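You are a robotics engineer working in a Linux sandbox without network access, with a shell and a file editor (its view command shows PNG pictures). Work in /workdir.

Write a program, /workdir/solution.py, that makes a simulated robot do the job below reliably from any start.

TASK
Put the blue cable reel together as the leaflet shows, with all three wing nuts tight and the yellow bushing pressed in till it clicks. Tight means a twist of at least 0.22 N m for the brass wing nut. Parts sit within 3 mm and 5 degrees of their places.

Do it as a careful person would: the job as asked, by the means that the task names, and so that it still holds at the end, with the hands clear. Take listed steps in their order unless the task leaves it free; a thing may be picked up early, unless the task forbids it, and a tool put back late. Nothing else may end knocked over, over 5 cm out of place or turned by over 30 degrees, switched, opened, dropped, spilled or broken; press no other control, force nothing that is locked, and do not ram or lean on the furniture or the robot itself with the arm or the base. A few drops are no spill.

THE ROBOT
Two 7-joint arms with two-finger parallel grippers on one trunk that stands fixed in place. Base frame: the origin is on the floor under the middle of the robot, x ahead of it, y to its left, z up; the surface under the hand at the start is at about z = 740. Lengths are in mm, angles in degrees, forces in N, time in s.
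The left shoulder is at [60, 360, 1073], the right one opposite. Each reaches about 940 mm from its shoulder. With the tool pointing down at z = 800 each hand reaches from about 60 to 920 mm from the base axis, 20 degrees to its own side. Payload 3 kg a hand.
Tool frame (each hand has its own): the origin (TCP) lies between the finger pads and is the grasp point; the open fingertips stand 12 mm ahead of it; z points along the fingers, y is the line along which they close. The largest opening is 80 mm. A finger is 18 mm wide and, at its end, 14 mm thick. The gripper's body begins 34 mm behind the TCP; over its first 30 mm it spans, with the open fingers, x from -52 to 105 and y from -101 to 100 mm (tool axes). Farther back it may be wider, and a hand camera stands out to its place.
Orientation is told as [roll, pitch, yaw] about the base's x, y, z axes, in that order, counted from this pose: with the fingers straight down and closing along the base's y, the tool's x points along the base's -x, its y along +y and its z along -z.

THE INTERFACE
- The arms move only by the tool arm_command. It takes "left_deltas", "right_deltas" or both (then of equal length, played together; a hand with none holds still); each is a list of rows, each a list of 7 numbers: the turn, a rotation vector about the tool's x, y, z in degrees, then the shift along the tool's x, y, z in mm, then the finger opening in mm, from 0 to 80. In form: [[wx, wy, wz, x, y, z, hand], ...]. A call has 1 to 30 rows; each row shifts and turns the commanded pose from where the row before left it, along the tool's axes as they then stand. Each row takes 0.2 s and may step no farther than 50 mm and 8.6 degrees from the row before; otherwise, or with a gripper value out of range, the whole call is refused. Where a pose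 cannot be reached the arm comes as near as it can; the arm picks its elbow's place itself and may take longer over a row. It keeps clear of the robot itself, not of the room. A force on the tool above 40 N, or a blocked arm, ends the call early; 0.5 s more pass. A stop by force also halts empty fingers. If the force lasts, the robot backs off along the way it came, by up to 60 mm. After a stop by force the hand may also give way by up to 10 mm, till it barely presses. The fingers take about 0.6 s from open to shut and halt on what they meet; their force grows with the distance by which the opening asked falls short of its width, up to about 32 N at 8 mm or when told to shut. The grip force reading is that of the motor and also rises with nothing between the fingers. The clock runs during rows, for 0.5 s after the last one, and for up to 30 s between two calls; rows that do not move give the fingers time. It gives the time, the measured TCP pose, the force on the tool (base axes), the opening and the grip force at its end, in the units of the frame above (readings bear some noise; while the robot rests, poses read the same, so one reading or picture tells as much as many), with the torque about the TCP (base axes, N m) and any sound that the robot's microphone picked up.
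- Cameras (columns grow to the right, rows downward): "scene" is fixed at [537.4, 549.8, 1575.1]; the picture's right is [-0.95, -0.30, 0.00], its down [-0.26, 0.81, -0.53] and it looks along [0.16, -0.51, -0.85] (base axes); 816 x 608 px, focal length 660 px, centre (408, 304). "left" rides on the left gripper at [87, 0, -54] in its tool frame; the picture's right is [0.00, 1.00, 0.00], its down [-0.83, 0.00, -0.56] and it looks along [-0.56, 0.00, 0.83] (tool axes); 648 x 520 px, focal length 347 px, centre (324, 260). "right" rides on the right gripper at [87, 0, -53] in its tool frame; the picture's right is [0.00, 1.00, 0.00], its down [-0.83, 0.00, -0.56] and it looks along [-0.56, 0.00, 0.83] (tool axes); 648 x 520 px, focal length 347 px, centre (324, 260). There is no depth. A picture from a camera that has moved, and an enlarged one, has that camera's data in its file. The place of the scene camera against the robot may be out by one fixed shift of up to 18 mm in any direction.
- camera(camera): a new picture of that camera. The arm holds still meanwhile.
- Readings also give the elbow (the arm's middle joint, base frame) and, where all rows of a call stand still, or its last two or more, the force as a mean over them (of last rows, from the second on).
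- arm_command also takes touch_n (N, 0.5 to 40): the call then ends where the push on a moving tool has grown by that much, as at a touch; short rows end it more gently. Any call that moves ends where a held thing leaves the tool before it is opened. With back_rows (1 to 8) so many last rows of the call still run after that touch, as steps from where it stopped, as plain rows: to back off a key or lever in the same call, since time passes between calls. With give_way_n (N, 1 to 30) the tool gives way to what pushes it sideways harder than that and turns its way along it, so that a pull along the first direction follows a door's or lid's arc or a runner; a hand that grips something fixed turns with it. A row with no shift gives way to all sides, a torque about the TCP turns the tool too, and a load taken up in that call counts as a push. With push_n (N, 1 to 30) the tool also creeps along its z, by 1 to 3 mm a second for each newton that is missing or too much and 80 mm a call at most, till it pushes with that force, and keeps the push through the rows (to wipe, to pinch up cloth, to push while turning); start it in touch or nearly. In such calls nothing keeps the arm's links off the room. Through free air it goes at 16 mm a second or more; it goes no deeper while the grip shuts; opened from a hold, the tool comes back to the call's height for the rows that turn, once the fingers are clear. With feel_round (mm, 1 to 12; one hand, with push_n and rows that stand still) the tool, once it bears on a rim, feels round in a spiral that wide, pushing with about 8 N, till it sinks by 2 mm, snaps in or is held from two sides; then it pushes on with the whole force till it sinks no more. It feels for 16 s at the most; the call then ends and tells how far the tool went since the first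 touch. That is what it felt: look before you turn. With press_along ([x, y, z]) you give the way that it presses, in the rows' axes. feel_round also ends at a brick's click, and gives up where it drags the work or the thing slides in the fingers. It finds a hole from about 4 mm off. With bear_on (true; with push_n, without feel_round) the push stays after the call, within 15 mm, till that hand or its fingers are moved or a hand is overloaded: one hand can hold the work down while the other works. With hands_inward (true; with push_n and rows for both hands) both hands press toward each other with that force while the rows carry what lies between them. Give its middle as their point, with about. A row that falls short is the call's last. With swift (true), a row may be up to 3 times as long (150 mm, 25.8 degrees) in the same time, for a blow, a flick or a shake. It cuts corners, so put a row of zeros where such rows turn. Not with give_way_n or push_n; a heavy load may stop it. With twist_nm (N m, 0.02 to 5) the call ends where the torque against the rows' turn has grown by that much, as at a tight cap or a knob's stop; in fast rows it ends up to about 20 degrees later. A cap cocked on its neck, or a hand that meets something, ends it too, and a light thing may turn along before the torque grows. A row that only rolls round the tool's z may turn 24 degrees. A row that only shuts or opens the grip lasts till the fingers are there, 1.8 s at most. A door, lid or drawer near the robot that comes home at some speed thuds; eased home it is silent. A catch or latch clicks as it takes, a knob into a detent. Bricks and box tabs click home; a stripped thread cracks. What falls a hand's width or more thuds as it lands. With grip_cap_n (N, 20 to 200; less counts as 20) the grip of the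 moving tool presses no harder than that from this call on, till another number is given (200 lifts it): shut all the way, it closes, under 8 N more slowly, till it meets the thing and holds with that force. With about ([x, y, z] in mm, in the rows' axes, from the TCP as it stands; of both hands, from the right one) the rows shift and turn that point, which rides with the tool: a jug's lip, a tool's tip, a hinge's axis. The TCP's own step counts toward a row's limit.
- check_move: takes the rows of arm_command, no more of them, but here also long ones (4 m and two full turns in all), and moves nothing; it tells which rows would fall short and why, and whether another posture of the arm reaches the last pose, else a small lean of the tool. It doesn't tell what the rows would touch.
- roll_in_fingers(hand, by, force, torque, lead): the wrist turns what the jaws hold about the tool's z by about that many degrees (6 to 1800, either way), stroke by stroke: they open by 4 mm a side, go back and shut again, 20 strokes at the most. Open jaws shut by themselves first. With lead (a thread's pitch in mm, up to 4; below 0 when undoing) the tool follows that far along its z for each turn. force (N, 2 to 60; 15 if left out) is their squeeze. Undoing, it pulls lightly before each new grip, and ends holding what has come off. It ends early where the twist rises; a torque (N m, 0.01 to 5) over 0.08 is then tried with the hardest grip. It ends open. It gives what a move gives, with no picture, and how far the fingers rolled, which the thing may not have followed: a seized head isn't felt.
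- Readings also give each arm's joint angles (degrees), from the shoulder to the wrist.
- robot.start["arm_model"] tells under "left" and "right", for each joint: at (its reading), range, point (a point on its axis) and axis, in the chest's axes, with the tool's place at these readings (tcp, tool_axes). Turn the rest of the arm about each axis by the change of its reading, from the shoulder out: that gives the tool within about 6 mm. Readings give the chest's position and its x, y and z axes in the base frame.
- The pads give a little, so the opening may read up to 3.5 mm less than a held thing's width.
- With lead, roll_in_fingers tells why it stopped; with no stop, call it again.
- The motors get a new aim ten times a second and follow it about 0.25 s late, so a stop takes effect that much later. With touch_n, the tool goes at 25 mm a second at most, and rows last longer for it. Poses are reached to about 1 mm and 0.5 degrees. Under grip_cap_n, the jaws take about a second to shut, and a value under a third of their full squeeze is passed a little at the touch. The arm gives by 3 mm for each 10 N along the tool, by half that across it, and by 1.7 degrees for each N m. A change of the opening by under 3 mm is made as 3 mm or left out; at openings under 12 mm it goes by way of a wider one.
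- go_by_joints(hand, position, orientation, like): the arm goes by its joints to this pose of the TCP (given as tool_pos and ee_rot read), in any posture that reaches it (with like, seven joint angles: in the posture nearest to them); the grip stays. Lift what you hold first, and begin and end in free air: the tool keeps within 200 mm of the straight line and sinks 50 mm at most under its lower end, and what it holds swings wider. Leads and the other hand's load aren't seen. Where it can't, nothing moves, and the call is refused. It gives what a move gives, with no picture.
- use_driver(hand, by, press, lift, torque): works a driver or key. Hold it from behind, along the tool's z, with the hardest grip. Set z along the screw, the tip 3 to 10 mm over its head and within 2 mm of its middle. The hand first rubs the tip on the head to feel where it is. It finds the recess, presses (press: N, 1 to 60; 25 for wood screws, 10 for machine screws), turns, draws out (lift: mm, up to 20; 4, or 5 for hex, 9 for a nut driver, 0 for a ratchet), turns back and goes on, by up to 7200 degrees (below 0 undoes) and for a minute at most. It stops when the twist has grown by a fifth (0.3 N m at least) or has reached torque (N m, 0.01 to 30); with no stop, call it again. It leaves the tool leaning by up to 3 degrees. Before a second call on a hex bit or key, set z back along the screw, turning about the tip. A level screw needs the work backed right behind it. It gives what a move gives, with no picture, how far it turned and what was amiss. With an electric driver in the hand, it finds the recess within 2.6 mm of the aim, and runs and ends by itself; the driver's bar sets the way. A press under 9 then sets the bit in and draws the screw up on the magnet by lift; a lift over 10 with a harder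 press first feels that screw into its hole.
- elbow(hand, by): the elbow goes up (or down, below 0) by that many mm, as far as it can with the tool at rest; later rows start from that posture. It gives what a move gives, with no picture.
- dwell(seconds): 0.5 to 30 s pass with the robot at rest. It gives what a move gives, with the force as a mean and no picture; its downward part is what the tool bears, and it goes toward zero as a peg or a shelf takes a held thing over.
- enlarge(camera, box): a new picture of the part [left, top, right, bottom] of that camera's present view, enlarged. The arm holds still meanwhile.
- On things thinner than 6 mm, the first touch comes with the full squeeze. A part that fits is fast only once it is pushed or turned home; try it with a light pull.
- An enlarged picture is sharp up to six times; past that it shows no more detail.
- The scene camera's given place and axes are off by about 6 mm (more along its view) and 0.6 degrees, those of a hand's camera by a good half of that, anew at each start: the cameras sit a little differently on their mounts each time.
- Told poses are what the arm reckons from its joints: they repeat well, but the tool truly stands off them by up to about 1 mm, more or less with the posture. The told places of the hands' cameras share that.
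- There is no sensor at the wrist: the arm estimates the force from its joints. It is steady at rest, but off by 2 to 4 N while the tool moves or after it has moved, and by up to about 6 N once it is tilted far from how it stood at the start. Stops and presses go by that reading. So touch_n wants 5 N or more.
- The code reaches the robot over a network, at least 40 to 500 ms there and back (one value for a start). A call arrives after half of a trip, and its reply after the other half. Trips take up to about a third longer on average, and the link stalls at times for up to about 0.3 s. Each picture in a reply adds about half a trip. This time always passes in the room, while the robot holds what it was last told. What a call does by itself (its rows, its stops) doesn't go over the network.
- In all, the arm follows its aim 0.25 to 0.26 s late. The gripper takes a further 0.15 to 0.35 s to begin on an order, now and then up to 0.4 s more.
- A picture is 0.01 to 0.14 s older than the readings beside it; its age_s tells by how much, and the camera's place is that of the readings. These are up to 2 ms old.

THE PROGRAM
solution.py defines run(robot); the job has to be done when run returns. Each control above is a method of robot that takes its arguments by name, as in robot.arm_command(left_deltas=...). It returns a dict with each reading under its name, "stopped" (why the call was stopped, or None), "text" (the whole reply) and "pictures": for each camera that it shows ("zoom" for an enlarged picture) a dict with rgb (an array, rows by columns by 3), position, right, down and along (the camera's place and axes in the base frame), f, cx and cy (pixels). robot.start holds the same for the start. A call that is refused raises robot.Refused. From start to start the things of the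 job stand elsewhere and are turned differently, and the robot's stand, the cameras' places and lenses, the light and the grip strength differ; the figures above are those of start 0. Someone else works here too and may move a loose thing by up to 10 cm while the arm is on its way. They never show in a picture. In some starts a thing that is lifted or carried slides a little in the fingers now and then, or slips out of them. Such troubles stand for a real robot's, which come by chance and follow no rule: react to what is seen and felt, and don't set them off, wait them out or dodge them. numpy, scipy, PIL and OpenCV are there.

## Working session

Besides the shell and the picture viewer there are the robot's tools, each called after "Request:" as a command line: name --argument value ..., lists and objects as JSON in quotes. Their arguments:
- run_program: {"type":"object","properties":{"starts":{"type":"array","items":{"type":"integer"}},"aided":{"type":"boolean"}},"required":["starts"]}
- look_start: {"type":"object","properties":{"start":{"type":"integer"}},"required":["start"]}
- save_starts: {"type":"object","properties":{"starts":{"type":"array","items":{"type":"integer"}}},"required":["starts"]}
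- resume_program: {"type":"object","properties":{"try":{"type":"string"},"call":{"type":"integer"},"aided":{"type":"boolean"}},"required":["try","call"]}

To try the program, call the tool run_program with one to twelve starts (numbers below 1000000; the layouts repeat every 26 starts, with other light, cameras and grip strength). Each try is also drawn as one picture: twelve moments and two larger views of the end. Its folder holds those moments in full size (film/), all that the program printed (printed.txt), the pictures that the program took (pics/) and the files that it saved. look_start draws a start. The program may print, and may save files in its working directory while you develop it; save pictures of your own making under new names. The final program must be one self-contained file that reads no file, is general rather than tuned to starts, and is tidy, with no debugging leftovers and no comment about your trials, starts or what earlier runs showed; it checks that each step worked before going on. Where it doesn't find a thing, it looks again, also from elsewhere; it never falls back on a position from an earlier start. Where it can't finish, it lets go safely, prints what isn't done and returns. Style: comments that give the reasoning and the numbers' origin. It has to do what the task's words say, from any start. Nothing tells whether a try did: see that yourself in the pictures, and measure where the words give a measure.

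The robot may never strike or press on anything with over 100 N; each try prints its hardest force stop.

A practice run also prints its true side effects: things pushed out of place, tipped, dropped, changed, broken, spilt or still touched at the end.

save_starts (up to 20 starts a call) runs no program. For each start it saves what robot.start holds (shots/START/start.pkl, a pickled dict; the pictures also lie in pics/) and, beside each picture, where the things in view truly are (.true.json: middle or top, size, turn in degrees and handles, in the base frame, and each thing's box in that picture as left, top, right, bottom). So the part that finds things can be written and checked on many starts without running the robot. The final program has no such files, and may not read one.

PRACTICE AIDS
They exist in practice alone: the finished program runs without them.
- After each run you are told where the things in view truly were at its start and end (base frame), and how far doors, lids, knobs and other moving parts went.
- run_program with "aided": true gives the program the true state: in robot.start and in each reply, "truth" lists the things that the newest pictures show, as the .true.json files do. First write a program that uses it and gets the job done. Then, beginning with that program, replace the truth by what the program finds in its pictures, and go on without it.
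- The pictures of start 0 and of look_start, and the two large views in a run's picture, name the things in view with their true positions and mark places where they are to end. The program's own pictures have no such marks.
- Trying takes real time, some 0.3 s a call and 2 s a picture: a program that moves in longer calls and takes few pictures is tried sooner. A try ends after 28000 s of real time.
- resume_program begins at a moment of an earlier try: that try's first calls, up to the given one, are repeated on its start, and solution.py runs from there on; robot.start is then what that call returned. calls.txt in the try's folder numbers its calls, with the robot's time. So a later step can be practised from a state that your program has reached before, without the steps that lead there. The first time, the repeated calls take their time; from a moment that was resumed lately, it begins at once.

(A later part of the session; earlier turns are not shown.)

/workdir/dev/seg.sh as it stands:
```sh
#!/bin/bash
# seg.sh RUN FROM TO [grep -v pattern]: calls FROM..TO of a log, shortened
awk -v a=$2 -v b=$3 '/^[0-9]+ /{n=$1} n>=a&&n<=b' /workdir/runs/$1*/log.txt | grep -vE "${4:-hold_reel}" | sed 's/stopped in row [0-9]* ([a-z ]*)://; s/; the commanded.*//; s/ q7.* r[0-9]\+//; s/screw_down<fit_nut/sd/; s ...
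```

Request:
run_program --starts '[52,53,54,55,56,57,58,59,60,61,62,63]' --aided true

```text
start 52: the program ran to its end; ended at 1289 s after 588 calls; force stops 0; side effects: none; picture: runs/054_start52/film.png
truly, at the start (base frame, mm): lower reel flange middle [765.0, 8.0, 801.0], turned -101.0 degrees; barrel stave middle [699.0, 344.0, 795.0], turned -73.0 degrees; barrel stave middle [759.0, 362.0, 795.0], turned -73.0 degrees; barrel stave middle [819.0, 380.0, 795.0], turned -73.0 degrees; barrel stave middle [729.0, 244.0, 795.0], turned -73.0 degrees; barrel stave middle [789.0, 262.0, 795.0], turned -73.0 degrees; barrel stave middle [849.0, 281.0, 795.0], turned -73.0 degrees; axle tube middle [620.0, 215.0, 785.0], turned -95.0 degrees; upper reel flange middle [829.0, -283.0, 755.0], turned -84.0 degrees; axle bushing middle [652.0, -250.0, 751.0], turned -75.0 degrees; brass wing nut middle [578.0, 243.0, 749.0], turned -91.0 degrees; brass wing nut middle [566.0, 371.0, 749.0], turned -105.0 degrees; brass wing nut middle [647.0, -346.0, 749.0], turned -108.0 degrees
truly, at the end (base frame, mm): lower reel flange middle [711.0, 2.0, 801.0], turned -95.0 degrees; barrel stave middle [672.0, -53.0, 795.0], turned 145.0 degrees; barrel stave middle [740.0, -59.0, 795.0], turned -155.0 degrees; axle tube middle [711.0, 3.0, 802.0], turned -99.0 degrees; upper reel flange middle [712.0, 2.0, 851.0], turned -96.0 degrees; axle bushing middle [712.0, 2.0, 866.0], turned -50.0 degrees; brass wing nut middle [760.0, 25.0, 860.0], turned -147.0 degrees; brass wing nut middle [667.0, 33.0, 860.0], turned -146.0 degrees; brass wing nut middle [706.0, -52.0, 860.0], turned -161.0 degrees; stave comb middle [775.0, 312.0, 752.0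], turned -73.0 degrees
stuck 403 fit_nut lost sight of the reel
The reel is together.

start 53: the program ran to its end; ended at 918 s after 477 calls; force stops 0; side effects: none; picture: runs/054_start53/film.png
truly, at the start (base frame, mm): lower reel flange middle [788.0, 23.0, 801.0], turned -102.0 degrees; barrel stave middle [783.0, 381.0, 795.0], turned -90.0 degrees; barrel stave middle [846.0, 381.0, 795.0], turned -90.0 degrees; barrel stave middle [720.0, 277.0, 795.0], turned -90.0 degrees; barrel stave middle [783.0, 277.0, 795.0], turned -90.0 degrees; barrel stave middle [846.0, 277.0, 795.0], turned -90.0 degrees; axle tube middle [585.0, 104.0, 785.0], turned -72.0 degrees; upper reel flange middle [820.0, -291.0, 755.0], turned -90.0 degrees; axle bushing middle [654.0, -192.0, 751.0], turned -116.0 degrees; brass wing nut middle [568.0, 273.0, 749.0], turned -126.0 degrees; brass wing nut middle [590.0, 346.0, 749.0], turned -87.0 degrees; brass wing nut middle [556.0, -160.0, 749.0], turned -87.0 degrees
truly, at the end (base frame, mm): lower reel flange middle [685.0, 49.0, 801.0], turned -96.0 degrees; barrel stave middle [646.0, -6.0, 795.0], turned 145.0 degrees; barrel stave middle [618.0, 55.0, 795.0], turned 85.0 degrees; barrel stave middle [752.0, 43.0, 795.0], turned -94.0 degrees; barrel stave middle [714.0, -12.0, 795.0], turned -155.0 degrees; axle tube middle [685.0, 49.0, 802.0], turned -77.0 degrees; upper reel flange middle [686.0, 48.0, 851.0], turned -96.0 degrees; axle bushing middle [686.0, 48.0, 866.0], turned -92.0 degrees; brass wing nut middle [734.0, 71.0, 860.0], turned -145.0 degrees; brass wing nut middle [641.0, 80.0, 860.0], turned -145.0 degrees; brass wing nut middle [680.0, -5.0, 860.0], turned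 173.0 degrees; stave comb middle [785.0, 329.0, 752.0], turned -90.0 degrees
The reel is together.

start 54: the program ran to its end; ended at 861 s after 469 calls; force stops 0; side effects: none; picture: runs/054_start54/film.png
truly, at the start (base frame, mm): lower reel flange middle [725.0, 18.0, 801.0], turned -98.0 degrees; barrel stave middle [733.0, 374.0, 795.0], turned -70.0 degrees; barrel stave middle [792.0, 396.0, 795.0], turned -70.0 degrees; barrel stave middle [851.0, 418.0, 795.0], turned -70.0 degrees; barrel stave middle [770.0, 276.0, 795.0], turned -70.0 degrees; barrel stave middle [829.0, 298.0, 795.0], turned -70.0 degrees; barrel stave middle [888.0, 320.0, 795.0], turned -70.0 degrees; axle tube middle [642.0, 225.0, 785.0], turned -107.0 degrees; upper reel flange middle [824.0, -306.0, 755.0], turned -80.0 degrees; axle bushing middle [600.0, -175.0, 751.0], turned -75.0 degrees; brass wing nut middle [653.0, 289.0, 749.0], turned -73.0 degrees; brass wing nut middle [599.0, 307.0, 749.0], turned -105.0 degrees; brass wing nut middle [644.0, -234.0, 749.0], turned -109.0 degrees; stave comb middle [812.0, 347.0, 752.0], turned -70.0 degrees
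truly, at the end (base frame, mm): lower reel flange middle [704.0, 6.0, 801.0], turned -94.0 degrees; barrel stave middle [667.0, -50.0, 795.0], turned 147.0 degrees; barrel stave middle [734.0, -55.0, 795.0], turned -154.0 degrees; axle tube middle [705.0, 5.0, 802.0], turned -112.0 degrees; upper reel flange middle [705.0, 5.0, 851.0], turned -95.0 degrees; axle bushing middle [705.0, 5.0, 866.0], turned -48.0 degrees; brass wing nut middle [753.0, 29.0, 860.0], turned -146.0 degrees; brass wing nut middle [660.0, 36.0, 860.0], turned -146.0 degrees; brass wing nut middle [700.0, -48.0, 860.0], turned -169.0 degrees; stave comb middle [816.0, 349.0, 752.0], turned -68.0 degrees
The reel is together.

start 55: the program ran to its end; ended at 981 s after 465 calls; force stops 0; side effects: none; picture: runs/054_start55/film.png
truly, at the start (base frame, mm): lower reel flange middle [710.0, 9.0, 801.0], turned -108.0 degrees; barrel stave middle [732.0, 370.0, 795.0], turned -107.0 degrees; barrel stave middle [793.0, 352.0, 795.0], turned -107.0 degrees; barrel stave middle [853.0, 333.0, 795.0], turned -107.0 degrees; barrel stave middle [702.0, 271.0, 795.0], turned -107.0 degrees; barrel stave middle [762.0, 252.0, 795.0], turned -107.0 degrees; barrel stave middle [823.0, 234.0, 795.0], turned -107.0 degrees; axle tube middle [601.0, 231.0, 785.0], turned -94.0 degrees; upper reel flange middle [812.0, -316.0, 755.0], turned -83.0 degrees; axle bushing middle [576.0, -190.0, 751.0], turned -76.0 degrees; brass wing nut middle [567.0, 290.0, 749.0], turned -72.0 degrees; brass wing nut middle [593.0, 365.0, 749.0], turned -80.0 degrees; brass wing nut middle [609.0, -319.0, 749.0], turned -129.0 degrees; stave comb middle [779.0, 302.0, 752.0], turned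 -107.0 degrees
truly, at the end (base frame, mm): lower reel flange middle [702.0, 4.0, 801.0], turned -96.0 degrees; barrel stave middle [674.0, 66.0, 795.0], turned 25.0 degrees; barrel stave middle [662.0, -50.0, 795.0], turned 145.0 degrees; barrel stave middle [635.0, 11.0, 795.0], turned 84.0 degrees; barrel stave middle [730.0, -57.0, 795.0], turned -155.0 degrees; barrel stave middle [741.0, 59.0, 795.0], turned -36.0 degrees; axle tube middle [702.0, 5.0, 802.0], turned -102.0 degrees; upper reel flange middle [703.0, 4.0, 851.0], turned -97.0 degrees; axle bushing middle [703.0, 4.0, 866.0], turned -52.0 degrees; brass wing nut middle [751.0, 26.0, 860.0], turned -145.0 degrees; brass wing nut middle [658.0, 36.0, 860.0], turned -146.0 degrees; brass wing nut middle [696.0, -49.0, 860.0], turned 174.0 degrees; stave comb middle [779.0, 302.0, 752.0], turned -107.0 degrees
The reel is together.

start 56: the program ran to its end; ended at 939 s after 462 calls; force stops 0; side effects: none; picture: runs/054_start56/film.png
truly, at the start (base frame, mm): lower reel flange middle [724.0, 18.0, 801.0], turned -106.0 degrees; barrel stave middle [723.0, 373.0, 795.0], turned -88.0 degrees; barrel stave middle [786.0, 376.0, 795.0], turned -88.0 degrees; barrel stave middle [849.0, 379.0, 795.0], turned -88.0 degrees; barrel stave middle [728.0, 269.0, 795.0], turned -88.0 degrees; barrel stave middle [791.0, 272.0, 795.0], turned -88.0 degrees; barrel stave middle [854.0, 275.0, 795.0], turned -88.0 degrees; axle tube middle [596.0, 207.0, 785.0], turned -86.0 degrees; upper reel flange middle [783.0, -286.0, 755.0], turned -89.0 degrees; axle bushing middle [594.0, -177.0, 751.0], turned -65.0 degrees; brass wing nut middle [645.0, 219.0, 749.0],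 turned -120.0 degrees; brass wing nut middle [638.0, 283.0, 749.0], turned -72.0 degrees; brass wing nut middle [622.0, -308.0, 749.0], turned -111.0 degrees; stave comb middle [790.0, 324.0, 752.0], turned -88.0 degrees
truly, at the end (base frame, mm): lower reel flange middle [709.0, -8.0, 801.0], turned -95.0 degrees; barrel stave middle [671.0, -63.0, 795.0], turned 146.0 degrees; barrel stave middle [642.0, -3.0, 795.0], turned 87.0 degrees; barrel stave middle [738.0, -69.0, 795.0], turned -154.0 degrees; axle tube middle [709.0, -8.0, 802.0], turned -90.0 degrees; upper reel flange middle [709.0, -7.0, 851.0], turned -95.0 degrees; axle bushing middle [709.0, -7.0, 866.0], turned -40.0 degrees; brass wing nut middle [758.0, 15.0, 860.0], turned -147.0 degrees; brass wing nut middle [664.0, 23.0, 860.0], turned -146.0 degrees; brass wing nut middle [704.0, -62.0, 860.0], turned -145.0 degrees; stave comb middle [791.0, 324.0, 752.0], turned -87.0 degrees
The reel is together.

start 57: the program ran to its end; ended at 1001 s after 498 calls; force stops 0; side effects: none; picture: runs/054_start57/film.png
truly, at the start (base frame, mm): lower reel flange middle [729.0, 15.0, 801.0], turned -104.0 degrees; barrel stave middle [788.0, 400.0, 795.0], turned -124.0 degrees; barrel stave middle [840.0, 365.0, 795.0], turned -124.0 degrees; barrel stave middle [893.0, 329.0, 795.0], turned -124.0 degrees; barrel stave middle [730.0, 314.0, 795.0], turned -124.0 degrees; barrel stave middle [782.0, 278.0, 795.0], turned -124.0 degrees; barrel stave middle [834.0, 243.0, 795.0], turned -124.0 degrees; axle tube middle [597.0, 211.0, 785.0], turned -109.0 degrees; upper reel flange middle [798.0, -290.0, 755.0], turned -91.0 degrees; axle bushing middle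 [608.0, -175.0, 751.0], turned -80.0 degrees; brass wing nut middle [576.0, 270.0, 749.0], turned -87.0 degrees; brass wing nut middle [570.0, 382.0, 749.0], turned -122.0 degrees; brass wing nut middle [573.0, -303.0, 749.0], turned -96.0 degrees
truly, at the end (base frame, mm): lower reel flange middle [711.0, 7.0, 801.0], turned -94.0 degrees; barrel stave middle [644.0, 11.0, 795.0], turned 87.0 degrees; barrel stave middle [674.0, -49.0, 795.0], turned 147.0 degrees; barrel stave middle [742.0, -53.0, 795.0], turned -153.0 degrees; axle tube middle [711.0, 7.0, 802.0], turned -113.0 degrees; upper reel flange middle [712.0, 8.0, 851.0], turned -94.0 degrees; axle bushing middle [712.0, 8.0, 866.0], turned -55.0 degrees; brass wing nut middle [759.0, 31.0, 860.0], turned -144.0 degrees; brass wing nut middle [666.0, 37.0, 860.0], turned -145.0 degrees; brass wing nut middle [707.0, -47.0, 860.0], turned -138.0 degrees; stave comb middle [820.0, 317.0, 752.0], turned -126.0 degrees
astray 163 fit_stave the stave goes astray
astray 179 fit_stave the stave goes astray
astray 217 fit_stave the stave goes astray
The reel is together.

start 58: the program ran to its end; ended at 898 s after 454 calls; force stops 0; side effects: none; picture: runs/054_start58/film.png
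truly, at the start (base frame, mm): lower reel flange middle [752.0, 43.0, 801.0], turned -90.0 degrees; barrel stave middle [724.0, 334.0, 795.0], turned -82.0 degrees; barrel stave middle [786.0, 343.0, 795.0], turned -82.0 degrees; barrel stave middle [849.0, 353.0, 795.0], turned -82.0 degrees; barrel stave middle [739.0, 231.0, 795.0], turned -82.0 degrees; barrel stave middle [802.0, 241.0, 795.0], turned -82.0 degrees; barrel stave middle [864.0, 250.0, 795.0], turned -82.0 degrees; axle tube middle [581.0, 97.0, 785.0], turned -104.0 degrees; upper reel flange middle [803.0, -218.0, 755.0], turned -91.0 degrees; axle bushing middle [617.0, -122.0, 751.0], turned -118.0 degrees; brass wing nut middle [660.0, 293.0, 749.0], turned -96.0 degrees; brass wing nut middle [626.0, 391.0, 749.0], turned -68.0 degrees; brass wing nut middle [587.0, -227.0, 749.0], turned -60.0 degrees; stave comb middle [795.0, 292.0, 752.0], turned -82.0 degrees
truly, at the end (base frame, mm): lower reel flange middle [675.0, 61.0, 801.0], turned -94.0 degrees; barrel stave middle [705.0, 0.0, 795.0], turned -153.0 degrees; axle tube middle [676.0, 60.0, 802.0], turned -108.0 degrees; upper reel flange middle [676.0, 60.0, 851.0], turned -94.0 degrees; axle bushing middle [676.0, 60.0, 866.0], turned -93.0 degrees; brass wing nut middle [724.0, 84.0, 860.0], turned -147.0 degrees; brass wing nut middle [631.0, 91.0, 860.0], turned -146.0 degrees; brass wing nut middle [671.0, 7.0, 860.0], turned -146.0 degrees; stave comb middle [796.0, 292.0, 752.0], turned -81.0 degrees
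The reel is together.

start 59: the program ran to its end; ended at 869 s after 453 calls; force stops 0; side effects: none; picture: runs/054_start59/film.png
truly, at the start (base frame, mm): lower reel flange middle [747.0, 7.0, 801.0], turned -86.0 degrees; barrel stave middle [734.0, 346.0, 795.0], turned -60.0 degrees; barrel stave middle [789.0, 377.0, 795.0], turned -60.0 degrees; barrel stave middle [844.0, 408.0, 795.0], turned -60.0 degrees; barrel stave middle [786.0, 255.0, 795.0], turned -60.0 degrees; barrel stave middle [841.0, 287.0, 795.0], turned -60.0 degrees; barrel stave middle [895.0, 318.0, 795.0], turned -60.0 degrees; axle tube middle [631.0, 178.0, 785.0], turned -69.0 degrees; upper reel flange middle [789.0, -327.0, 755.0], turned -88.0 degrees; axle bushing middle [617.0, -209.0, 751.0], turned -93.0 degrees; brass wing nut middle [580.0, 311.0, 749.0], turned -87.0 degrees; brass wing nut middle [586.0, 241.0, 749.0], turned -75.0 degrees; brass wing nut middle [585.0, -272.0, 749.0], turned -87.0 degrees
truly, at the end (base frame, mm): lower reel flange middle [709.0, -1.0, 801.0], turned -94.0 degrees; barrel stave middle [740.0, -62.0, 795.0], turned -153.0 degrees; barrel stave middle [672.0, -57.0, 795.0], turned 147.0 degrees; axle tube middle [709.0, -2.0, 802.0], turned -104.0 degrees; upper reel flange middle [709.0, -2.0, 851.0], turned -94.0 degrees; axle bushing middle [709.0, -2.0, 866.0], turned -70.0 degrees; brass wing nut middle [664.0, 29.0, 860.0], turned -144.0 degrees; brass wing nut middle [757.0, 22.0, 860.0], turned -144.0 degrees; brass wing nut middle [705.0, -55.0, 860.0], turned -143.0 degrees; stave comb middle [820.0, 334.0, 752.0], turned -59.0 degrees
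The reel is together.

start 60: the program ran to its end; ended at 1123 s after 476 calls; force stops 0; side effects: none; picture: runs/054_start60/film.png
truly, at the start (base frame, mm): lower reel flange middle [728.0, 27.0, 801.0], turned -81.0 degrees; barrel stave middle [710.0, 368.0, 795.0], turned -81.0 degrees; barrel stave middle [773.0, 377.0, 795.0], turned -81.0 degrees; barrel stave middle [835.0, 386.0, 795.0], turned -81.0 degrees; barrel stave middle [726.0, 265.0, 795.0], turned -81.0 degrees; barrel stave middle [788.0, 274.0, 795.0], turned -81.0 degrees; barrel stave middle [850.0, 284.0, 795.0], turned -81.0 degrees; axle tube middle [626.0, 206.0, 785.0], turned -92.0 degrees; upper reel flange middle [801.0, -282.0, 755.0], turned -80.0 degrees; axle bushing middle [622.0, -195.0, 751.0], turned -105.0 degrees; brass wing nut middle [634.0, 291.0, 749.0], turned -109.0 degrees; brass wing nut middle [632.0, 371.0, 749.0], turned -77.0 degrees; brass wing nut middle [615.0, -267.0, 749.0], turned -59.0 degrees; stave comb middle [782.0, 326.0, 752.0], turned -81.0 degrees
truly, at the end (base frame, mm): lower reel flange middle [706.0, 16.0, 801.0], turned -95.0 degrees; barrel stave middle [668.0, -39.0, 795.0], turned 145.0 degrees; barrel stave middle [639.0, 22.0, 795.0], turned 86.0 degrees; barrel stave middle [677.0, 77.0, 795.0], turned 26.0 degrees; barrel stave middle [744.0, 72.0, 795.0], turned -34.0 degrees; barrel stave middle [735.0, -45.0, 795.0], turned -155.0 degrees; axle tube middle [707.0, 16.0, 802.0], turned -127.0 degrees; upper reel flange middle [707.0, 17.0, 851.0], turned -96.0 degrees; axle bushing middle [707.0, 17.0, 866.0], turned -72.0 degrees; brass wing nut middle [755.0, 39.0, 860.0], turned -147.0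 degrees; brass wing nut middle [662.0, 47.0, 860.0], turned -146.0 degrees; brass wing nut middle [701.0, -38.0, 860.0], turned -146.0 degrees; stave comb middle [782.0, 326.0, 752.0], turned -81.0 degrees
astray 304 fit_nut the wing nut goes astray
The reel is together.

start 61: the program ran to its end; ended at 945 s after 508 calls; force stops 0; side effects: none; picture: runs/054_start61/film.png
truly, at the start (base frame, mm): lower reel flange middle [739.0, 19.0, 801.0], turned -79.0 degrees; barrel stave middle [754.0, 396.0, 795.0], turned -110.0 degrees; barrel stave middle [813.0, 374.0, 795.0], turned -110.0 degrees; barrel stave middle [872.0, 353.0, 795.0], turned -110.0 degrees; barrel stave middle [718.0, 298.0, 795.0], turned -110.0 degrees; barrel stave middle [777.0, 277.0, 795.0], turned -110.0 degrees; barrel stave middle [836.0, 255.0, 795.0], turned -110.0 degrees; axle tube middle [632.0, 200.0, 785.0], turned -104.0 degrees; upper reel flange middle [801.0, -316.0, 755.0], turned -70.0 degrees; axle bushing middle [587.0, -186.0, 751.0], turned -93.0 degrees; brass wing nut middle [570.0, 207.0, 749.0], turned -81.0 degrees; brass wing nut middle [566.0, 357.0, 749.0], turned -113.0 degrees; brass wing nut middle [607.0, -275.0, 749.0], turned -119.0 degrees; stave comb middle [796.0, 325.0, 752.0], turned -110.0 degrees
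truly, at the end (base frame, mm): lower reel flange middle [705.0, 8.0, 801.0], turned -94.0 degrees; barrel stave middle [675.0, 68.0, 795.0], turned 27.0 degrees; barrel stave middle [667.0, -48.0, 795.0], turned 146.0 degrees; barrel stave middle [735.0, -53.0, 795.0], turned -153.0 degrees; barrel stave middle [743.0, 64.0, 795.0], turned -33.0 degrees; axle tube middle [704.0, 8.0, 802.0], turned -139.0 degrees; upper reel flange middle [706.0, 8.0, 851.0], turned -95.0 degrees; axle bushing middle [706.0, 8.0, 866.0], turned -70.0 degrees; brass wing nut middle [753.0, 31.0, 860.0], turned -146.0 degrees; brass wing nut middle [660.0, 39.0, 860.0], turned -146.0 degrees; brass wing nut middle [700.0, -46.0, 860.0], turned 34.0 degrees; stave comb middle [796.0, 325.0, 752.0], turned -110.0 degrees
DROP 244 carry<bring [ 665.5 -147.8  850.1]
astray 244 fit_nut the wing nut goes astray
The reel is together.

start 62: the program ran to its end; ended at 951 s after 447 calls; force stops 0; side effects: none; picture: runs/054_start62/film.png
truly, at the start (base frame, mm): lower reel flange middle [709.0, -21.0, 801.0], turned -89.0 degrees; barrel stave middle [722.0, 312.0, 795.0], turned -92.0 degrees; barrel stave middle [785.0, 311.0, 795.0], turned -92.0 degrees; barrel stave middle [848.0, 309.0, 795.0], turned -92.0 degrees; barrel stave middle [719.0, 208.0, 795.0], turned -92.0 degrees; barrel stave middle [782.0, 207.0, 795.0], turned -92.0 degrees; barrel stave middle [845.0, 205.0, 795.0], turned -92.0 degrees; axle tube middle [619.0, 164.0, 785.0], turned -96.0 degrees; upper reel flange middle [789.0, -318.0, 755.0], turned -93.0 degrees; axle bushing middle [603.0, -197.0, 751.0], turned -90.0 degrees; brass wing nut middle [593.0, 293.0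, 749.0], turned -86.0 degrees; brass wing nut middle [654.0, 297.0, 749.0], turned -62.0 degrees; brass wing nut middle [581.0, -272.0, 749.0], turned -91.0 degrees
truly, at the end (base frame, mm): lower reel flange middle [693.0, -19.0, 801.0], turned -93.0 degrees; barrel stave middle [657.0, -75.0, 795.0], turned 147.0 degrees; barrel stave middle [724.0, -79.0, 795.0], turned -153.0 degrees; axle tube middle [693.0, -19.0, 802.0], turned -130.0 degrees; upper reel flange middle [693.0, -18.0, 851.0], turned -94.0 degrees; axle bushing middle [693.0, -18.0, 866.0], turned -63.0 degrees; brass wing nut middle [742.0, 5.0, 860.0], turned -145.0 degrees; brass wing nut middle [648.0, 11.0, 860.0], turned -144.0 degrees; brass wing nut middle [690.0, -73.0, 860.0], turned -144.0 degrees; stave comb middle [786.0, 259.0, 752.0], turned -91.0 degrees
The reel is together.

start 63: the program ran to its end; ended at 953 s after 507 calls; force stops 0; side effects: none; picture: runs/054_start63/film.png
truly, at the start (base frame, mm): lower reel flange middle [751.0, 31.0, 801.0], turned -90.0 degrees; barrel stave middle [725.0, 339.0, 795.0], turned -76.0 degrees; barrel stave middle [786.0, 354.0, 795.0], turned -76.0 degrees; barrel stave middle [847.0, 370.0, 795.0], turned -76.0 degrees; barrel stave middle [751.0, 238.0, 795.0], turned -76.0 degrees; barrel stave middle [812.0, 253.0, 795.0], turned -76.0 degrees; barrel stave middle [873.0, 269.0, 795.0], turned -76.0 degrees; axle tube middle [628.0, 188.0, 785.0], turned -68.0 degrees; upper reel flange middle [807.0, -347.0, 755.0], turned -107.0 degrees; axle bushing middle [576.0, -205.0, 751.0], turned -89.0 degrees; brass wing nut middle [581.0, 245.0, 749.0], turned -122.0 degrees; brass wing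 nut middle [612.0, 386.0, 749.0], turned -89.0 degrees; brass wing nut middle [622.0, -289.0, 749.0], turned -83.0 degrees; stave comb middle [800.0, 304.0, 752.0], turned -76.0 degrees
truly, at the end (base frame, mm): lower reel flange middle [712.0, 6.0, 801.0], turned -94.0 degrees; barrel stave middle [675.0, -50.0, 795.0], turned 147.0 degrees; barrel stave middle [645.0, 10.0, 795.0], turned 87.0 degrees; barrel stave middle [743.0, -55.0, 795.0], turned -153.0 degrees; axle tube middle [713.0, 5.0, 802.0], turned -72.0 degrees; upper reel flange middle [712.0, 6.0, 851.0], turned -94.0 degrees; axle bushing middle [712.0, 6.0, 866.0], turned -70.0 degrees; brass wing nut middle [761.0, 29.0, 860.0], turned -147.0 degrees; brass wing nut middle [668.0, 36.0, 860.0], turned -145.0 degrees; brass wing nut middle [709.0, -48.0, 860.0], turned -146.0 degrees; stave comb middle [801.0, 304.0, 752.0], turned -76.0 degrees
astray 234 fit_nut the wing nut goes astray
DROP 401 carry<bring [616.7 165.9 852.6]
astray 401 fit_nut the wing nut goes astray
The reel is together.
```

```bash
cd /workdir; N=8 W=150 dev/sum.sh 054 | grep -vE "heard: snap|^min shares|get_ready" | cut -c1-330
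```

```text
#### /workdir/runs/054_start52/log.txt
!! STUCK fit_nut lost sight of the reel line ['fit_nut', 'start_nut', 'bring']
    FOUND wing nut [584.9 241.7 740. ] y1.3 t0.0 z2 1.00 xup 0.00 ERR [0.9 0.7 0.5] y0.3 truetilt 0
l:ube:0:0 l:ave:0:0 l:ave:0:0 l:ave:30:0 l:ave:0:0 l:ave:0:0 l:ave:0:0 r:nge:0:0 r:nut:0:0 l:nut:0:0 l:nut:0:0 l:nut:0:0 r:ing:0:0 
twists 362:0.53/w13.3/y17 367:0.64/w13.7/y-11 483:0.49/w13.3/y-177 549:0.50/w13.3/y-177
#### /workdir/runs/054_start53/log.txt
l:ube:0:0 l:ave:0:0 l:ave:0:0 l:ave:0:0 l:ave:0:0 l:ave:0:0 l:ave:0:0 r:nge:0:0 r:nut:0:0 l:nut:0:0 l:nut:0:0 r:ing:0:0 
twists 289:0.19/w15.3/y-24 300:0.11/w13.1/y9 305:0.59/w14.5/y-21 365:0.10/w15.5/y155 376:0.45/w14.1/y-177 430:0.15/w16.2/y155 441:0.60/w14.1/y-176
#### /workdir/runs/054_start54/log.txt
l:ube:0:0 l:ave:0:0 l:ave:0:0 l:ave:198:10 l:ave:0:0 l:ave:0:0 l:ave:30:0 r:nge:0:0 r:nut:0:0 l:nut:0:0 l:nut:0:0 r:ing:0:0 
twists 280:0.08/w15.9/y-24 291:0.24/w13.2/y6 296:0.24/w13.5/y-7 302:0.41/w13.5/y159 367:0.46/w13.8/y-177 421:0.19/w16.2/y155 432:0.67/w13.8/y-177
#### /workdir/runs/054_start55/log.txt
l:ube:0:0 l:ave:0:0 l:ave:0:0 l:ave:0:0 l:ave:0:0 l:ave:30:0 l:ave:0:0 r:nge:0:0 r:nut:0:0 l:nut:0:0 l:nut:0:0 r:ing:0:0 
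twists 272:0.63/w14.2/y59 277:0.28/w13.1/y52 282:0.12/w13.1/y8 287:0.48/w13.7/y-5 293:0.70/w14.4/y155 363:0.46/w14.1/y-176 417:0.22/w15.0/y155 428:0.64/w13.9/y-176
#### /workdir/runs/054_start56/log.txt
l:ube:0:0 l:ave:0:0 l:ave:0:0 l:ave:60:3 l:ave:0:0 l:ave:0:0 l:ave:0:0 r:nge:0:0 r:nut:0:0 l:nut:0:0 l:nut:0:0 r:ing:0:0 
twists 286:0.54/w13.5/y99 291:0.69/w13.7/y2 356:0.43/w13.5/y-126 361:0.42/w13.7/y-177 415:0.15/w16.5/y155 426:0.66/w13.5/y-176
#### /workdir/runs/054_start57/log.txt
!! ASTRAY fit_stave the stave goes astray [842.3 362.9 748. ] y-34.2 t0.0 line ['fit_stave', 'take', 'grip']
    FOUND stave [854.5 356.2 747.5] y-34.2 t6.2 z2 0.99 xup -0.10 ERR [ 3.5 -2.6 -0.9] y0.8 truetilt 10
!! ASTRAY fit_stave the stave goes astray [789.9 393.9 748. ] y-34.5 t0.0 line ['fit_stave', 'take', 'grip']
    FOUND stave [796.8 395.2 748.1] y-34.9 t10.0 z2 0.98 xup -0.17 ERR [ 0.7 -1.  -0.4] y0.1 truetilt 10
!! ASTRAY fit_stave the stave goes astray [796.8 395.2 748.1] y-34.9 t10.0 line ['fit_stave', 'take', 'grip']
    FOUND stave [799.8 394.4 748. ] y-35.7 t14.1 z2 0.97 xup -0.24 ERR [ 0.4 -0.7 -1. ] y0.3 truetilt 14
l:ube:0:0 l:ave:0:0 l:ave:0:0 l:ave:0:0 l:ave:198:10 l:ave:0:0 l:ave:0:0 l:ave:78:11 l:ave:0:10 l:ave:30:14 r:nge:0:0 r:nut:0:0 l:nut:0:0 l:nut:0:0 r:ing:0:0 
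twists 332:0.32/w12.9/y13 397:0.85/w13.6/y-176 451:0.10/w16.1/y155 462:0.65/w13.6/y-176
#### /workdir/runs/054_start58/log.txt
l:ube:0:0 l:ave:0:0 l:ave:0:0 l:ave:138:9 l:ave:0:0 l:ave:0:0 l:ave:0:0 r:nge:0:0 r:nut:0:0 l:nut:0:0 l:nut:0:0 r:ing:0:0 
twists 285:0.69/w13.4/y3 350:0.60/w13.2/y-176 404:0.20/w13.4/y155 415:0.77/w13.4/y-176
#### /workdir/runs/054_start59/log.txt
l:ube:0:0 l:ave:0:0 l:ave:0:0 l:ave:0:0 l:ave:198:10 l:ave:0:0 l:ave:0:0 r:nge:0:0 r:nut:0:0 l:nut:0:0 l:nut:0:0 r:ing:0:0 
twists 286:0.45/w14.5/y3 351:0.73/w14.1/y-177 405:0.19/w15.3/y155 416:0.75/w14.1/y-176
#### /workdir/runs/054_start60/log.txt
!! ASTRAY fit_nut the wing nut goes astray [630.7 288.4 740. ] y71.4 t0.0 line ['fit_nut', 'take', 'grip']
    FOUND wing nut [606.6 336.7 740. ] y-97.0 t0.0 z2 1.00 xup -0.00 ERR [-0.4 -0.3  0.5] y1.0 truetilt 0
l:ube:0:0 l:ave:0:0 l:ave:0:0 l:ave:0:0 l:ave:0:0 l:ave:0:0 l:ave:0:0 r:nge:0:0 r:nut:0:0 l:nut:0:0 l:nut:0:0 l:nut:0:0 r:ing:0:0 
twists 286:0.61/w13.4/y51 291:0.57/w13.8/y2 363:0.06/w16.6/y155 374:0.53/w13.8/y-177 428:0.12/w15.7/y155 439:0.65/w13.8/y-177
#### /workdir/runs/054_start61/log.txt
244 r carry<bring [ 665.5 -147.8  850.1] y177.4 l0.0 m0.03 w 0.0 g 33.8 q7 -126 t407 r679 heard: thud stopped in row 30 (right hand): the held thing l
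!! ASTRAY fit_nut the wing nut goes astray [ 666.2 -147.8  834.5] y177.4 t0.2 line ['fit_nut', 'start_nut', 'bring', 'carry', 'go', 'move']
    FOUND wing nut [ 664.4 -149.4  740. ] y170.9 t0.0 z2 1.00 xup 0.00 ERR [-0.6 -0.4  0.5] y-1.1 truetilt 0
    FOUND wing nut [ 661.1 -256.   740. ] y155.1 t0.0 z2 1.00 xup 0.00 ERR [0.1 0.  0.5] y1.1 truetilt 0
l:ube:0:0 l:ave:0:0 l:ave:0:0 l:ave:0:0 l:ave:0:0 l:ave:78:8 l:ave:0:0 r:nge:0:0 r:nut:0:0 r:nut:86:21 r:nut:0:0 l:nut:0:0 l:nut:0:0 r:ing:0:0 
twists 337:0.14/w13.0/y56 342:0.70/w13.7/y2 407:0.74/w13.3/y-176 472:0.75/w13.7/y-177
#### /workdir/runs/054_start62/log.txt
l:ube:0:0 l:ave:0:0 l:ave:0:0 l:ave:60:3 l:ave:0:0 l:ave:0:0 l:ave:0:0 r:nge:0:0 r:nut:0:0 l:nut:0:0 l:nut:0:0 r:ing:0:0 
twists 266:0.12/w15.4/y-24 277:0.60/w14.4/y98 282:0.66/w14.9/y2 347:0.58/w14.2/y-177 400:0.14/w15.8/y155 411:0.39/w14.2/y-176
#### /workdir/runs/054_start63/log.txt
!! ASTRAY fit_nut the wing nut goes astray [ 626.4 -285.   740. ] y-83.6 t0.0 line ['fit_nut', 'take', 'grip']
    FOUND wing nut [ 678.9 -261.2  740. ] y115.4 t0.0 z2 1.00 xup 0.00 ERR [-1.1  0.8  0.5] y-0.6 truetilt 0
!! ASTRAY fit_nut the wing nut goes astray [616.7 166.5 837. ] y-88.8 t0.2 line ['fit_nut', 'start_nut', 'bring', 'carry', 'go', 'move']
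    FOUND wing nut [616.5 165.6 740. ] y-71.7 t0.0 z2 1.00 xup 0.00 ERR [ 0.5 -0.4  0.5] y0.3 truetilt 0
l:ube:0:0 l:ave:0:0 l:ave:0:0 l:ave:138:9 l:ave:0:0 l:ave:0:0 l:ave:0:0 r:nge:0:0 r:nut:0:0 r:nut:0:0 l:nut:0:0 l:nut:0:0 l:nut:0:0 r:ing:0:0 
twists 303:0.18/w12.9/y99 308:0.41/w13.3/y57 313:0.34/w13.1/y55 318:0.59/w13.6/y3 383:0.52/w13.4/y-176 470:0.80/w13.4/y-176
```

```bash
cd /workdir && W=170 dev/seg.sh 054_start52 372 440 'all |look_round|hold_reel' | cut -c1-150; cat dev/off.py
```

```text
372 l sd [709.8 156.3 967.1] y-90.0 l37.8 m-0.02 w 0.0 g 31.7 
== STATE 372 fit_nut
373 r park<arm_on [ 476.7 -397.8 999. ] y-0.8 l0.4 m0.12 w 23.8 g 0.1 
374 l look_at_reel<fit_nut [669.6 -1.2 974.3] y0.3 l0.3 m-0.16 w 0.0 g 31.3 
 fit locate<see_reel upper flange [375] 0.69 [709.9 -1.2 836.6] y26.3 t0.0 ERR [-1.1 -1.2 1.1] y0.3 truetilt 0 
 HOLD left wing nut cost 0 w14 lean 0 -> 0 [758.3 22.7 851. ] y-169.0 t0.0
378 l grip<take [578.9 245.4 929.9] y-91.6 l0.2 m-0.06 w 30.0 g 0.1 
379 l grip<take [578.7 245. 787.8] y-91.5 l0.1 m0.03 w 30.0 g 0.1 
 fit locate<grip wing nut [380] 0.33 [578.1 245.3 740. ] y88.5 t0.0 ERR [0.1 2.3 0.5] y-0.5 truetilt 0 
 fit locate<grip wing nut [380] 0.71 [577.7 240.9 740. ] y88.2 t0.0 ERR [-0.3 -2.1 0.5] y-0.8 truetilt 0 
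381 l grip<take [577.9 241.3 776.2] y-91.6 l0.1 m-0.12 w 30.0 g 0.1 
382 l grip<take [578. 241. 755.5] y-91.5 l0.2 m0.02 w 30.0 g 0.1 
383 l grip<take [578. 241. 755.5] y-92.0 l0.2 m0.02 w 13.7 g 45.4 
384 l grip<take [578.1 240.9 761.4] y-92.0 l0.2 m-0.10 w 13.7 g 45.0 
386 l carry<bring [757.5 22.3 890.9] y10.9 l0.6 m0.05 w 13.7 g 45.2 
387 l bring<start_nut [758.4 22.3 893.3] y10.9 l0.5 m-0.08 w 13.7 g 44.8 
 fit locate_held<see_held wing nut [388] 0.65 [758.9 22.2 878.1] y-169.4 t0.4 ERR [ 1.9 -0.9 0.6] y-1.4 truetilt 0 inhand [-0.4 -0.3 15.2] [ 0.1 -0.1 
 fit locate_held<see_held wing nut [388] 0.62 [755.8 21.6 879.6] y-169.4 t11.3 ERR [ 0.6 -1.1 1.9] y-1.4 truetilt 0 inhand [ 2.8 -0.3 13.6] [ 0.2 -0.5
 fit locate_held<see_held wing nut [388] 0.57 [753.6 21.1 881.9] y-169.7 t10.6 ERR [-1.6 -1.6 4.2] y-1.7 truetilt 0 inhand [ 5. -0.3 11.4] [ 0.2 -1.2 
 fit locate_held<see_held wing nut [388] 0.62 [758.1 22. 877.5] y-169.1 t11.6 ERR [ 3. -0.6 -0.2] y-1.1 truetilt 0 inhand [ 0.4 -0.3 15.8] [ 0.2 -0.2 
 fit locate_held<see_held wing nut [388] 0.51 [751.7 20.7 883.5] y-169.8 t11.4 ERR [-3.5 -2. 5.8] y-1.8 truetilt 0 inhand [ 7. -0.3 9.8] [ 0.1 -0.4 0.
 fit locate_held<see_held wing nut [388] 0.57 [759.8 22.4 876. ] y-169.0 t11.7 ERR [ 4.7 -0.3 -1.7] y-1.0 truetilt 0 inhand [-1.3 -0.3 17.3] [ 0.2 -0.
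 fit see_reel<bring upper flange [388] 0.27 [710.1 -1.2 836.2] y26.3 t0.0 ERR [-0.9 -1.2 0.7] y0.3 truetilt 0 
389 l look_at_reel<bring [758.3 21.6 975.1] y10.9 l0.1 m0.03 w 13.7 g 45.1 
390 l look_at_reel<bring [669.3 -0.4 975. ] y-0.0 l0.1 m-0.04 w 13.7 g 45.1 
 fit locate<see_reel upper flange [391] 0.70 [710.1 -0.6 836.5] y26.3 t0.0 ERR [-0.9 -0.6 1. ] y0.3 truetilt 0 
392 l carry<bring [758.6 23.1 975.7] y11.4 l0.1 m0.04 w 13.7 g 44.8 
393 l bring<start_nut [759. 23.4 891.7] y11.4 l0.1 m-0.04 w 13.7 g 45.2 
 fit locate_held<see_held wing nut [394] 0.61 [759.5 23.2 876.6] y-169.1 t0.1 ERR [ 1.5 -0.8 0.1] y-2.1 truetilt 0 inhand [-0.4 -0.3 15.1] [ 0. -0. 0.
 fit locate_held<see_held wing nut [394] 0.67 [759.9 23.1 876.3] y-167.1 t0.5 ERR [ 1.9 -1. -0.2] y-0.1 truetilt 0 inhand [-0.8 -0.5 15.4] [-0.4 -0.4 
 fit locate_held<see_held wing nut [394] 0.55 [755.5 22.4 879.2] y-169.0 t8.6 ERR [-1.1 -1.3 2.6] y-2.0 truetilt 0 inhand [ 3.6 -0.3 12.4] [-0. -1.4 0
 fit locate_held<see_held wing nut [394] 0.55 [753.5 22. 880.9] y-169.3 t9.6 ERR [-2.9 -1.7 4.3] y-2.3 truetilt 0 inhand [ 5.7 -0.3 10.8] [-0. -0.4 0.
 fit locate_held<see_held wing nut [394] 0.63 [757.6 22.8 877.3] y-168.7 t9.4 ERR [ 1.1 -0.9 0.7] y-1.7 truetilt 0 inhand [ 1.5 -0.3 14.4] [ 0.2 -0.6 
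 fit locate_held<see_held wing nut [394] 0.49 [751.1 21.6 882.6] y-169.5 t10.3 ERR [-5.2 -2.1 6. ] y-2.5 truetilt 0 inhand [ 8.1 -0.3 9.1] [-0. 0.3 0.
 fit locate_held<see_held wing nut [394] 0.63 [759.7 23.2 875.3] y-168.5 t10.0 ERR [ 3.3 -0.4 -1.4] y-1.5 truetilt 0 inhand [-0.6 -0.4 16.4] [ 0.2 -0.
 fit see_reel<bring upper flange [394] 0.38 [710.8 -1. 836.2] y26.3 t0.0 ERR [-0.2 -1. 0.7] y0.3 truetilt 0 
395 l look_at_reel<bring [759.1 23.5 975. ] y11.4 l0.1 m-0.06 w 13.7 g 45.2 
396 l look_at_reel<bring [669.4 -0.6 974.6] y0.1 l0.2 m-0.03 w 13.7 g 45.0 
 fit locate<see_reel upper flange [397] 0.69 [709.8 -0.6 836.5] y26.3 t0.0 ERR [-1.2 -0.6 1. ] y0.3 truetilt 0 
398 l carry<bring [758.4 23. 975.2] y11.3 l0.3 m-0.05 w 13.7 g 45.0 
399 l bring<start_nut [757.4 22.9 892.4] y11.3 l0.3 m0.07 w 13.7 g 44.8 
 fit locate_held<see_held wing nut [400] 0.59 [758. 22.6 877.2] y-168.0 t0.3 ERR [ 1.9 -1.4 0.7] y-1.0 truetilt 0 inhand [-0.4 -0.4 15.2] [-0. -0. -1.
 fit locate_held<see_held wing nut [400] 0.53 [753.2 21.4 880.3] y-167.7 t10.9 ERR [-1.1 -2.2 3.6] y-0.7 truetilt 0 inhand [ 4.5 -0.7 12.1] [ 0. -0.9 
 fit locate_held<see_held wing nut [400] 0.51 [751.3 21. 882.2] y-167.7 t10.9 ERR [-3. -2.6 5.5] y-0.7 truetilt 0 inhand [ 6.4 -0.7 10.2] [-0.1 -0.9 -
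 fit locate_held<see_held wing nut [400] 0.53 [755.1 21.8 878.6] y-167.7 t11.2 ERR [ 0.9 -1.7 1.9] y-0.7 truetilt 0 inhand [ 2.6 -0.6 13.8] [-0.1 -0.6
 fit locate_held<see_held wing nut [400] 0.42 [749.2 20.9 883.7] y-169.5 t12.2 ERR [-4.8 -2.6 7. ] y-2.5 truetilt 0 inhand [ 8.5 -0.3 8.7] [0.1 0.4 0.
 fit locate_held<see_held wing nut [400] 0.55 [757.2 22.3 876.7] y-167.8 t11.4 ERR [ 3. -1.2 -0. ] y-0.8 truetilt 0 inhand [ 0.4 -0.5 15.7] [-0.1 -0.4
 fit see_reel<bring upper flange [400] 0.21 [709.5 -1.2 836. ] y26.3 t0.0 ERR [-1.5 -1.2 0.5] y0.3 truetilt 0 
401 l look_at_reel<bring [757.7 23.2 974.8] y11.3 l0.2 m-0.13 w 13.7 g 44.8 
402 l look_at_reel<bring [669.6 -1.2 974.7] y-0.1 l0.1 m0.01 w 13.7 g 44.6 
 fit locate<see_reel upper flange [403] 0.68 [709.8 -0.7 836.5] y26.2 t0.0 ERR [-1.2 -0.7 1. ] y0.2 truetilt 0 
!! STUCK fit_nut lost sight of the reel line ['fit_nut', 'start_nut', 'bring']
== STATE 403 stuck
404 l carry<set_down [586.7 240.8 975.1] y0.0 l0.3 m-0.06 w 13.7 g 45.0 
405 l set_down<free_hands [587. 241.9 767. ] y-0.1 l0.2 m-0.05 w 13.7 g 45.0 
406 l set_down<free_hands [586.8 241.2 755.6] y-0.1 l0.2 m-0.11 w 13.7 g 45.2 touch
407 l set_down<free_hands [586.8 241.1 755.5] y-0.1 l0.2 m-0.10 w 29.6 g 0.1 
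408 l set_down<free_hands [586.9 240.7 775.5] y-0.1 l0.2 m0.01 w 29.6 g 0.0 
409 l free_hands<recover [586.2 241.4 929.7] y-0.1 l0.3 m-0.06 w 29.6 g 0.0 
 FOUND wing nut [584.9 241.7 740. ] y1.3 t0.0 z2 1.00 xup 0.00 ERR [0.9 0.7 0.5] y0.3 truetilt 0
418 l look_at_reel<recover [669.6 -1.9 975.5] y0.0 l0.3 m-0.01 w 80.0 g 0.0 
 fit locate<see_reel upper flange [419] 0.67 [710.4 -1.1 836.6] y26.3 t0.0 ERR [-0.6 -1.1 1.1] y0.3 truetilt 0 
== STATE 419 recover
420 l look_at_reel<fit_nut [670.6 -0.9 975.1] y-0.1 l0.2 m-0.05 w 80.0 g 0.0 
 fit locate<see_reel upper flange [421] 0.70 [710. -0.6 836.7] y26.3 t0.0 ERR [-1. -0.6 1.2] y0.3 truetilt 0 
 HOLD left wing nut cost 0 w14 lean 0 -> 0 [758.4 23.3 851. ] y11.0 t0.0
424 l grip<take [584.9 241.8 929. ] y1.3 l0.2 m-0.03 w 30.4 g 0.1 
425 l grip<take [585.3 242. 787.9] y1.3 l0.2 m-0.01 w 30.4 g 0.1 
 fit locate<grip wing nut [426] 0.77 [587.4 240.7 740. ] y1.8 t0.0 ERR [ 3.4 -0.3 0.5] y0.8 truetilt 0 
427 l grip<take [586.8 240.3 776.2] y1.8 l0.1 m-0.09 w 30.4 g 0.0 
428 l grip<take [587.8 240.3 755.3] y1.8 l0.0 m0.10 w 30.4 g 0.1 
429 l grip<take [587.8 240.3 755.4] y1.8 l0.1 m0.10 w 13.7 g 44.9 
430 l grip<take [588.1 240.6 762. ] y1.8 l0.1 m0.05 w 13.7 g 44.5 
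431 l carry<bring [758.7 23.9 891.8] y11.0 l0.2 m-0.02 w 13.7 g 44.9 
432 l bring<start_nut [759. 23.4 892.8] y11.0 l0.1 m-0.02 w 13.7 g 44.7 
 fit locate_held<see_held wing nut [433] 0.71 [758.9 23.1 877.7] y9.2 t0.1 ERR [ 1.9 -0.9 0.2] y-0.8 truetilt 0 inhand [ 0.2 -0.3 15.1] [ 0. -0.1 1.8]
 fit locate_held<see_held wing nut [433] 0.66 [759.2 23. 877.5] y11.3 t0.4 ERR [ 2.3 -1. -0. ] y1.3 truetilt 0 inhand [-0.2 -0.4 15.3] [-0.3 0. -2.1]
 fit locate_held<see_held wing nut [433] 0.65 [755.6 22.3 879.6] y10.7 t9.6 ERR [ 0.1 -1.4 2. ] y0.7 truetilt 0 inhand [ 3.6 -0.5 13.2] [ 0.2 -0.5 0.3
 fit locate_held<see_held wing nut [433] 0.54 [753.3 21.7 881.9] y11.7 t9.3 ERR [-2.2 -2. 4.3] y1.7 truetilt 0 inhand [ 5.9 -0.6 10.9] [-0. -0.8 -0.7]
 fit locate_held<see_held wing nut [433] 0.66 [757. 22.6 878.3] y10.8 t9.7 ERR [ 1.6 -1.1 0.6] y0.8 truetilt 0 inhand [ 2.1 -0.5 14.5] [ 0.1 -0.4 0.2]
 fit locate_held<see_held wing nut [433] 0.43 [751.5 21.3 883.4] y12.1 t10.3 ERR [-3.9 -2.4 5.7] y2.1 truetilt 0 inhand [ 7.8 -0.6 9.4] [-0. 0.2 -1. ]
 fit locate_held<see_held wing nut [433] 0.63 [758.8 22.9 876.5] y10.9 t10.2 ERR [ 3.5 -0.8 -1.2] y0.9 truetilt 0 inhand [ 0.2 -0.5 16.3] [0.1 0.1 0.1
 fit see_reel<bring upper flange [433] 0.25 [710.4 -0.8 836.2] y26.3 t0.0 ERR [-0.6 -0.8 0.7] y0.3 truetilt 0 
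434 l look_at_reel<bring [759. 23.3 975.3] y11.1 l0.1 m0.01 w 13.7 g 44.9 
435 l look_at_reel<bring [669.8 -1.2 974.9] y-0.0 l0.3 m0.01 w 13.7 g 44.5 
 fit locate<see_reel upper flange [436] 0.68 [710. -1. 836.6] y26.3 t0.0 ERR [-1. -1. 1.1] y0.3 truetilt 0 
437 l carry<bring [758.5 23.6 975. ] y12.6 l0.1 m-0.13 w 13.7 g 45.3 
438 l bring<start_nut [758.1 23.2 892.2] y12.6 l0.1 m0.00 w 13.7 g 45.2 
 fit locate_held<see_held wing nut [439] 0.68 [758.1 22.9 877.2] y11.2 t0.1 ERR [ 2. -1.1 -0.3] y-0.8 truetilt 0 inhand [ 0.1 -0.3 15. ] [-0. -0. -0.4
 fit locate_held<see_held wing nut [439] 0.71 [758.5 22.8 876.9] y13.1 t0.3 ERR [ 2.5 -1.2 -0.6] y1.1 truetilt 0 inhand [-0.4 -0.4 15.3] [-0.3 -0.1 -1
 fit locate_held<see_held wing nut [439] 0.47 [754. 21.5 879.8] y12.5 t9.5 ERR [-0.5 -2.1 2.2] y0.5 truetilt 0 inhand [ 4.3 -0.7 12.4] [-0.1 -0.4 -1.7
 fit locate_held<see_held wing nut [439] 0.54 [752.2 21. 881.7] y12.3 t8.7 ERR [-2.4 -2.7 4.1] y0.3 truetilt 0 inhand [ 6.3 -0.9 10.5] [-0.1 -1.3 -1.5
 fit locate_held<see_held wing nut [439] 0.53 [755.7 22. 878.2] y12.6 t9.7 ERR [ 1.3 -1.6 0.6] y0.6 truetilt 0 inhand [ 2.5 -0.6 14. ] [-0.2 -0.3 -1.8
 fit locate_held<see_held wing nut [439] 0.48 [750.6 20.5 883. ] y12.7 t9.2 ERR [-3.9 -3.1 5.4] y0.7 truetilt 0 inhand [ 7.9 -1. 9.2] [-0.2 -0.8 -1.9]
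 fit locate_held<see_held wing nut [439] 0.55 [758.1 22.7 876.3] y12.6 t9.6 ERR [ 3.7 -1. -1.3] y0.6 truetilt 0 inhand [ 0.1 -0.5 15.9] [-0.1 -0.4 -1.
 fit see_reel<bring upper flange [439] 0.41 [710.6 -0.9 836.4] y26.3 t0.0 ERR [-0.4 -0.9 0.9] y0.3 truetilt 0 
 fit locate<start_nut tie rod [439] 1.00 [759. 23. 740.] y11.0 t0.0 
440 l lower<start_nut [759. 23.6 892.2] y12.6 l0.1 m-0.01 w 13.7 g 45.5 
import sys,json,glob,pickle,time,os
from PIL import Image
exec(''.join(open(f).read() for f in sorted(glob.glob('/workdir/src/[a-e]*.py'))))
if os.path.exists('/workdir/pics/m.png'): os.remove('/workdir/pics/m.png')
np.set_printoptions(precision=2,suppress=True,linewidth=200)
PARTS={p.name:p for p in(LowerFlange,UpperFlange,Tube,Stave,Nut,Bushing,Rod,Comb)}
NAMES={LowerFlange:'lower reel flange',UpperFlange:'upper reel flange',Tube:'axle tube',Stave:'barrel stave',Nut:'brass wing nut',Bushing:'axle bushing'}
class FA:
    def __init__(s,side): s.mount=np.eye(4); s.side=side; s.doubt=4
class Run:
    def __init__(s,n,cal=True,start=''):
        s.dir=glob.glob('/workdir/runs/%03d_start%s'%(n,start or '*'))[0]; s.log=pickle.load(open(glob.glob(s.dir+'/**/log.pkl',recursive=True)[0],'rb')); s.meta={m['n']:m for m in s.log['views']}; s.cal=cal; s.files=sorted((f for f in glob.glob(s.dir+'/pics/*.png') if not os.path.basename(f).startswith('000') and 'scene' not in f),key=lambda f:int(os.path.basename(f).split('_')[0])); s.fits=s.log['fits']; s.files=s.files[len(s.files)-len(s.meta):]
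    def view(s,n):
        m=s.meta[n]; f=s.files[list(s.meta).index(n)]; d=json.load(open(f[:-4]+'.json')); d['rgb']=np.array(Image.open(f).convert('RGB'))
        a=FA(m['side']); a.pose=m['tool']; a.width=m['opening']; a.lens=m.get('lens',apply(inv(m['tool']),np.array(d['position'])))
        if s.cal and 'mount_'+m['side'] in s.log: a.mount=s.log['mount_'+m['side']]; a.doubt=.3
        v=View(d,a); v.n=n; v.truth=m['truth']; v.who=m['who']; return v
def truepose(part,t):
    T=upright(t['centre'],t['foot_top_z'][0],t['yaw']+(90 if part is Stave else 0))
    return T@nudge(x=3.9) if part is Stave else T
def overlay(v,items,S=1.0,others=(),gain=1,box=None):
    im=cv2.resize(np.clip(v.rgb[...,:3]*gain,0,255).astype(np.uint8),None,fx=S,fy=S,interpolation=cv2.INTER_CUBIC)
    for j,(part,pose) in enumerate(items):
        E=v.visible_edges(part,pose,others)
        if not len(E): continue
        T=inv(v.pose)@pose; at=v.project(T,E)[0]; m,n,s=v.match(T,E,2); ok=(norm(m-at,axis=1)<1.2)&(s>2*FAINT)
        for q,o in zip((at+.5)*S-.5,ok): cv2.circle(im,(int(q[0]*16),int(q[1]*16)),16,(0,255,0) if o else (255,0,0),-1,cv2.LINE_AA,4)
    if box: im=im[int(box[1]*S):int(box[3]*S),int(box[0]*S):int(box[2]*S)].copy()
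    cv2.putText(im,str(v.n),(4,14),0,0.5,(255,0,255),1)
    return im
def sheet(ims,cols,out='/workdir/pics/m.png'):
    ims=list(ims)
    while len(ims)%cols: ims.append(0*ims[0])
    Image.fromarray(np.vstack([np.hstack(ims[i:i+cols]) for i in range(0,len(ims),cols)])).save(out)
def desc(T): return 'xyz %s yaw %.1f tilt %.1f'%(T[:3,3],heading(T[:3,0]),tilt(T))
```

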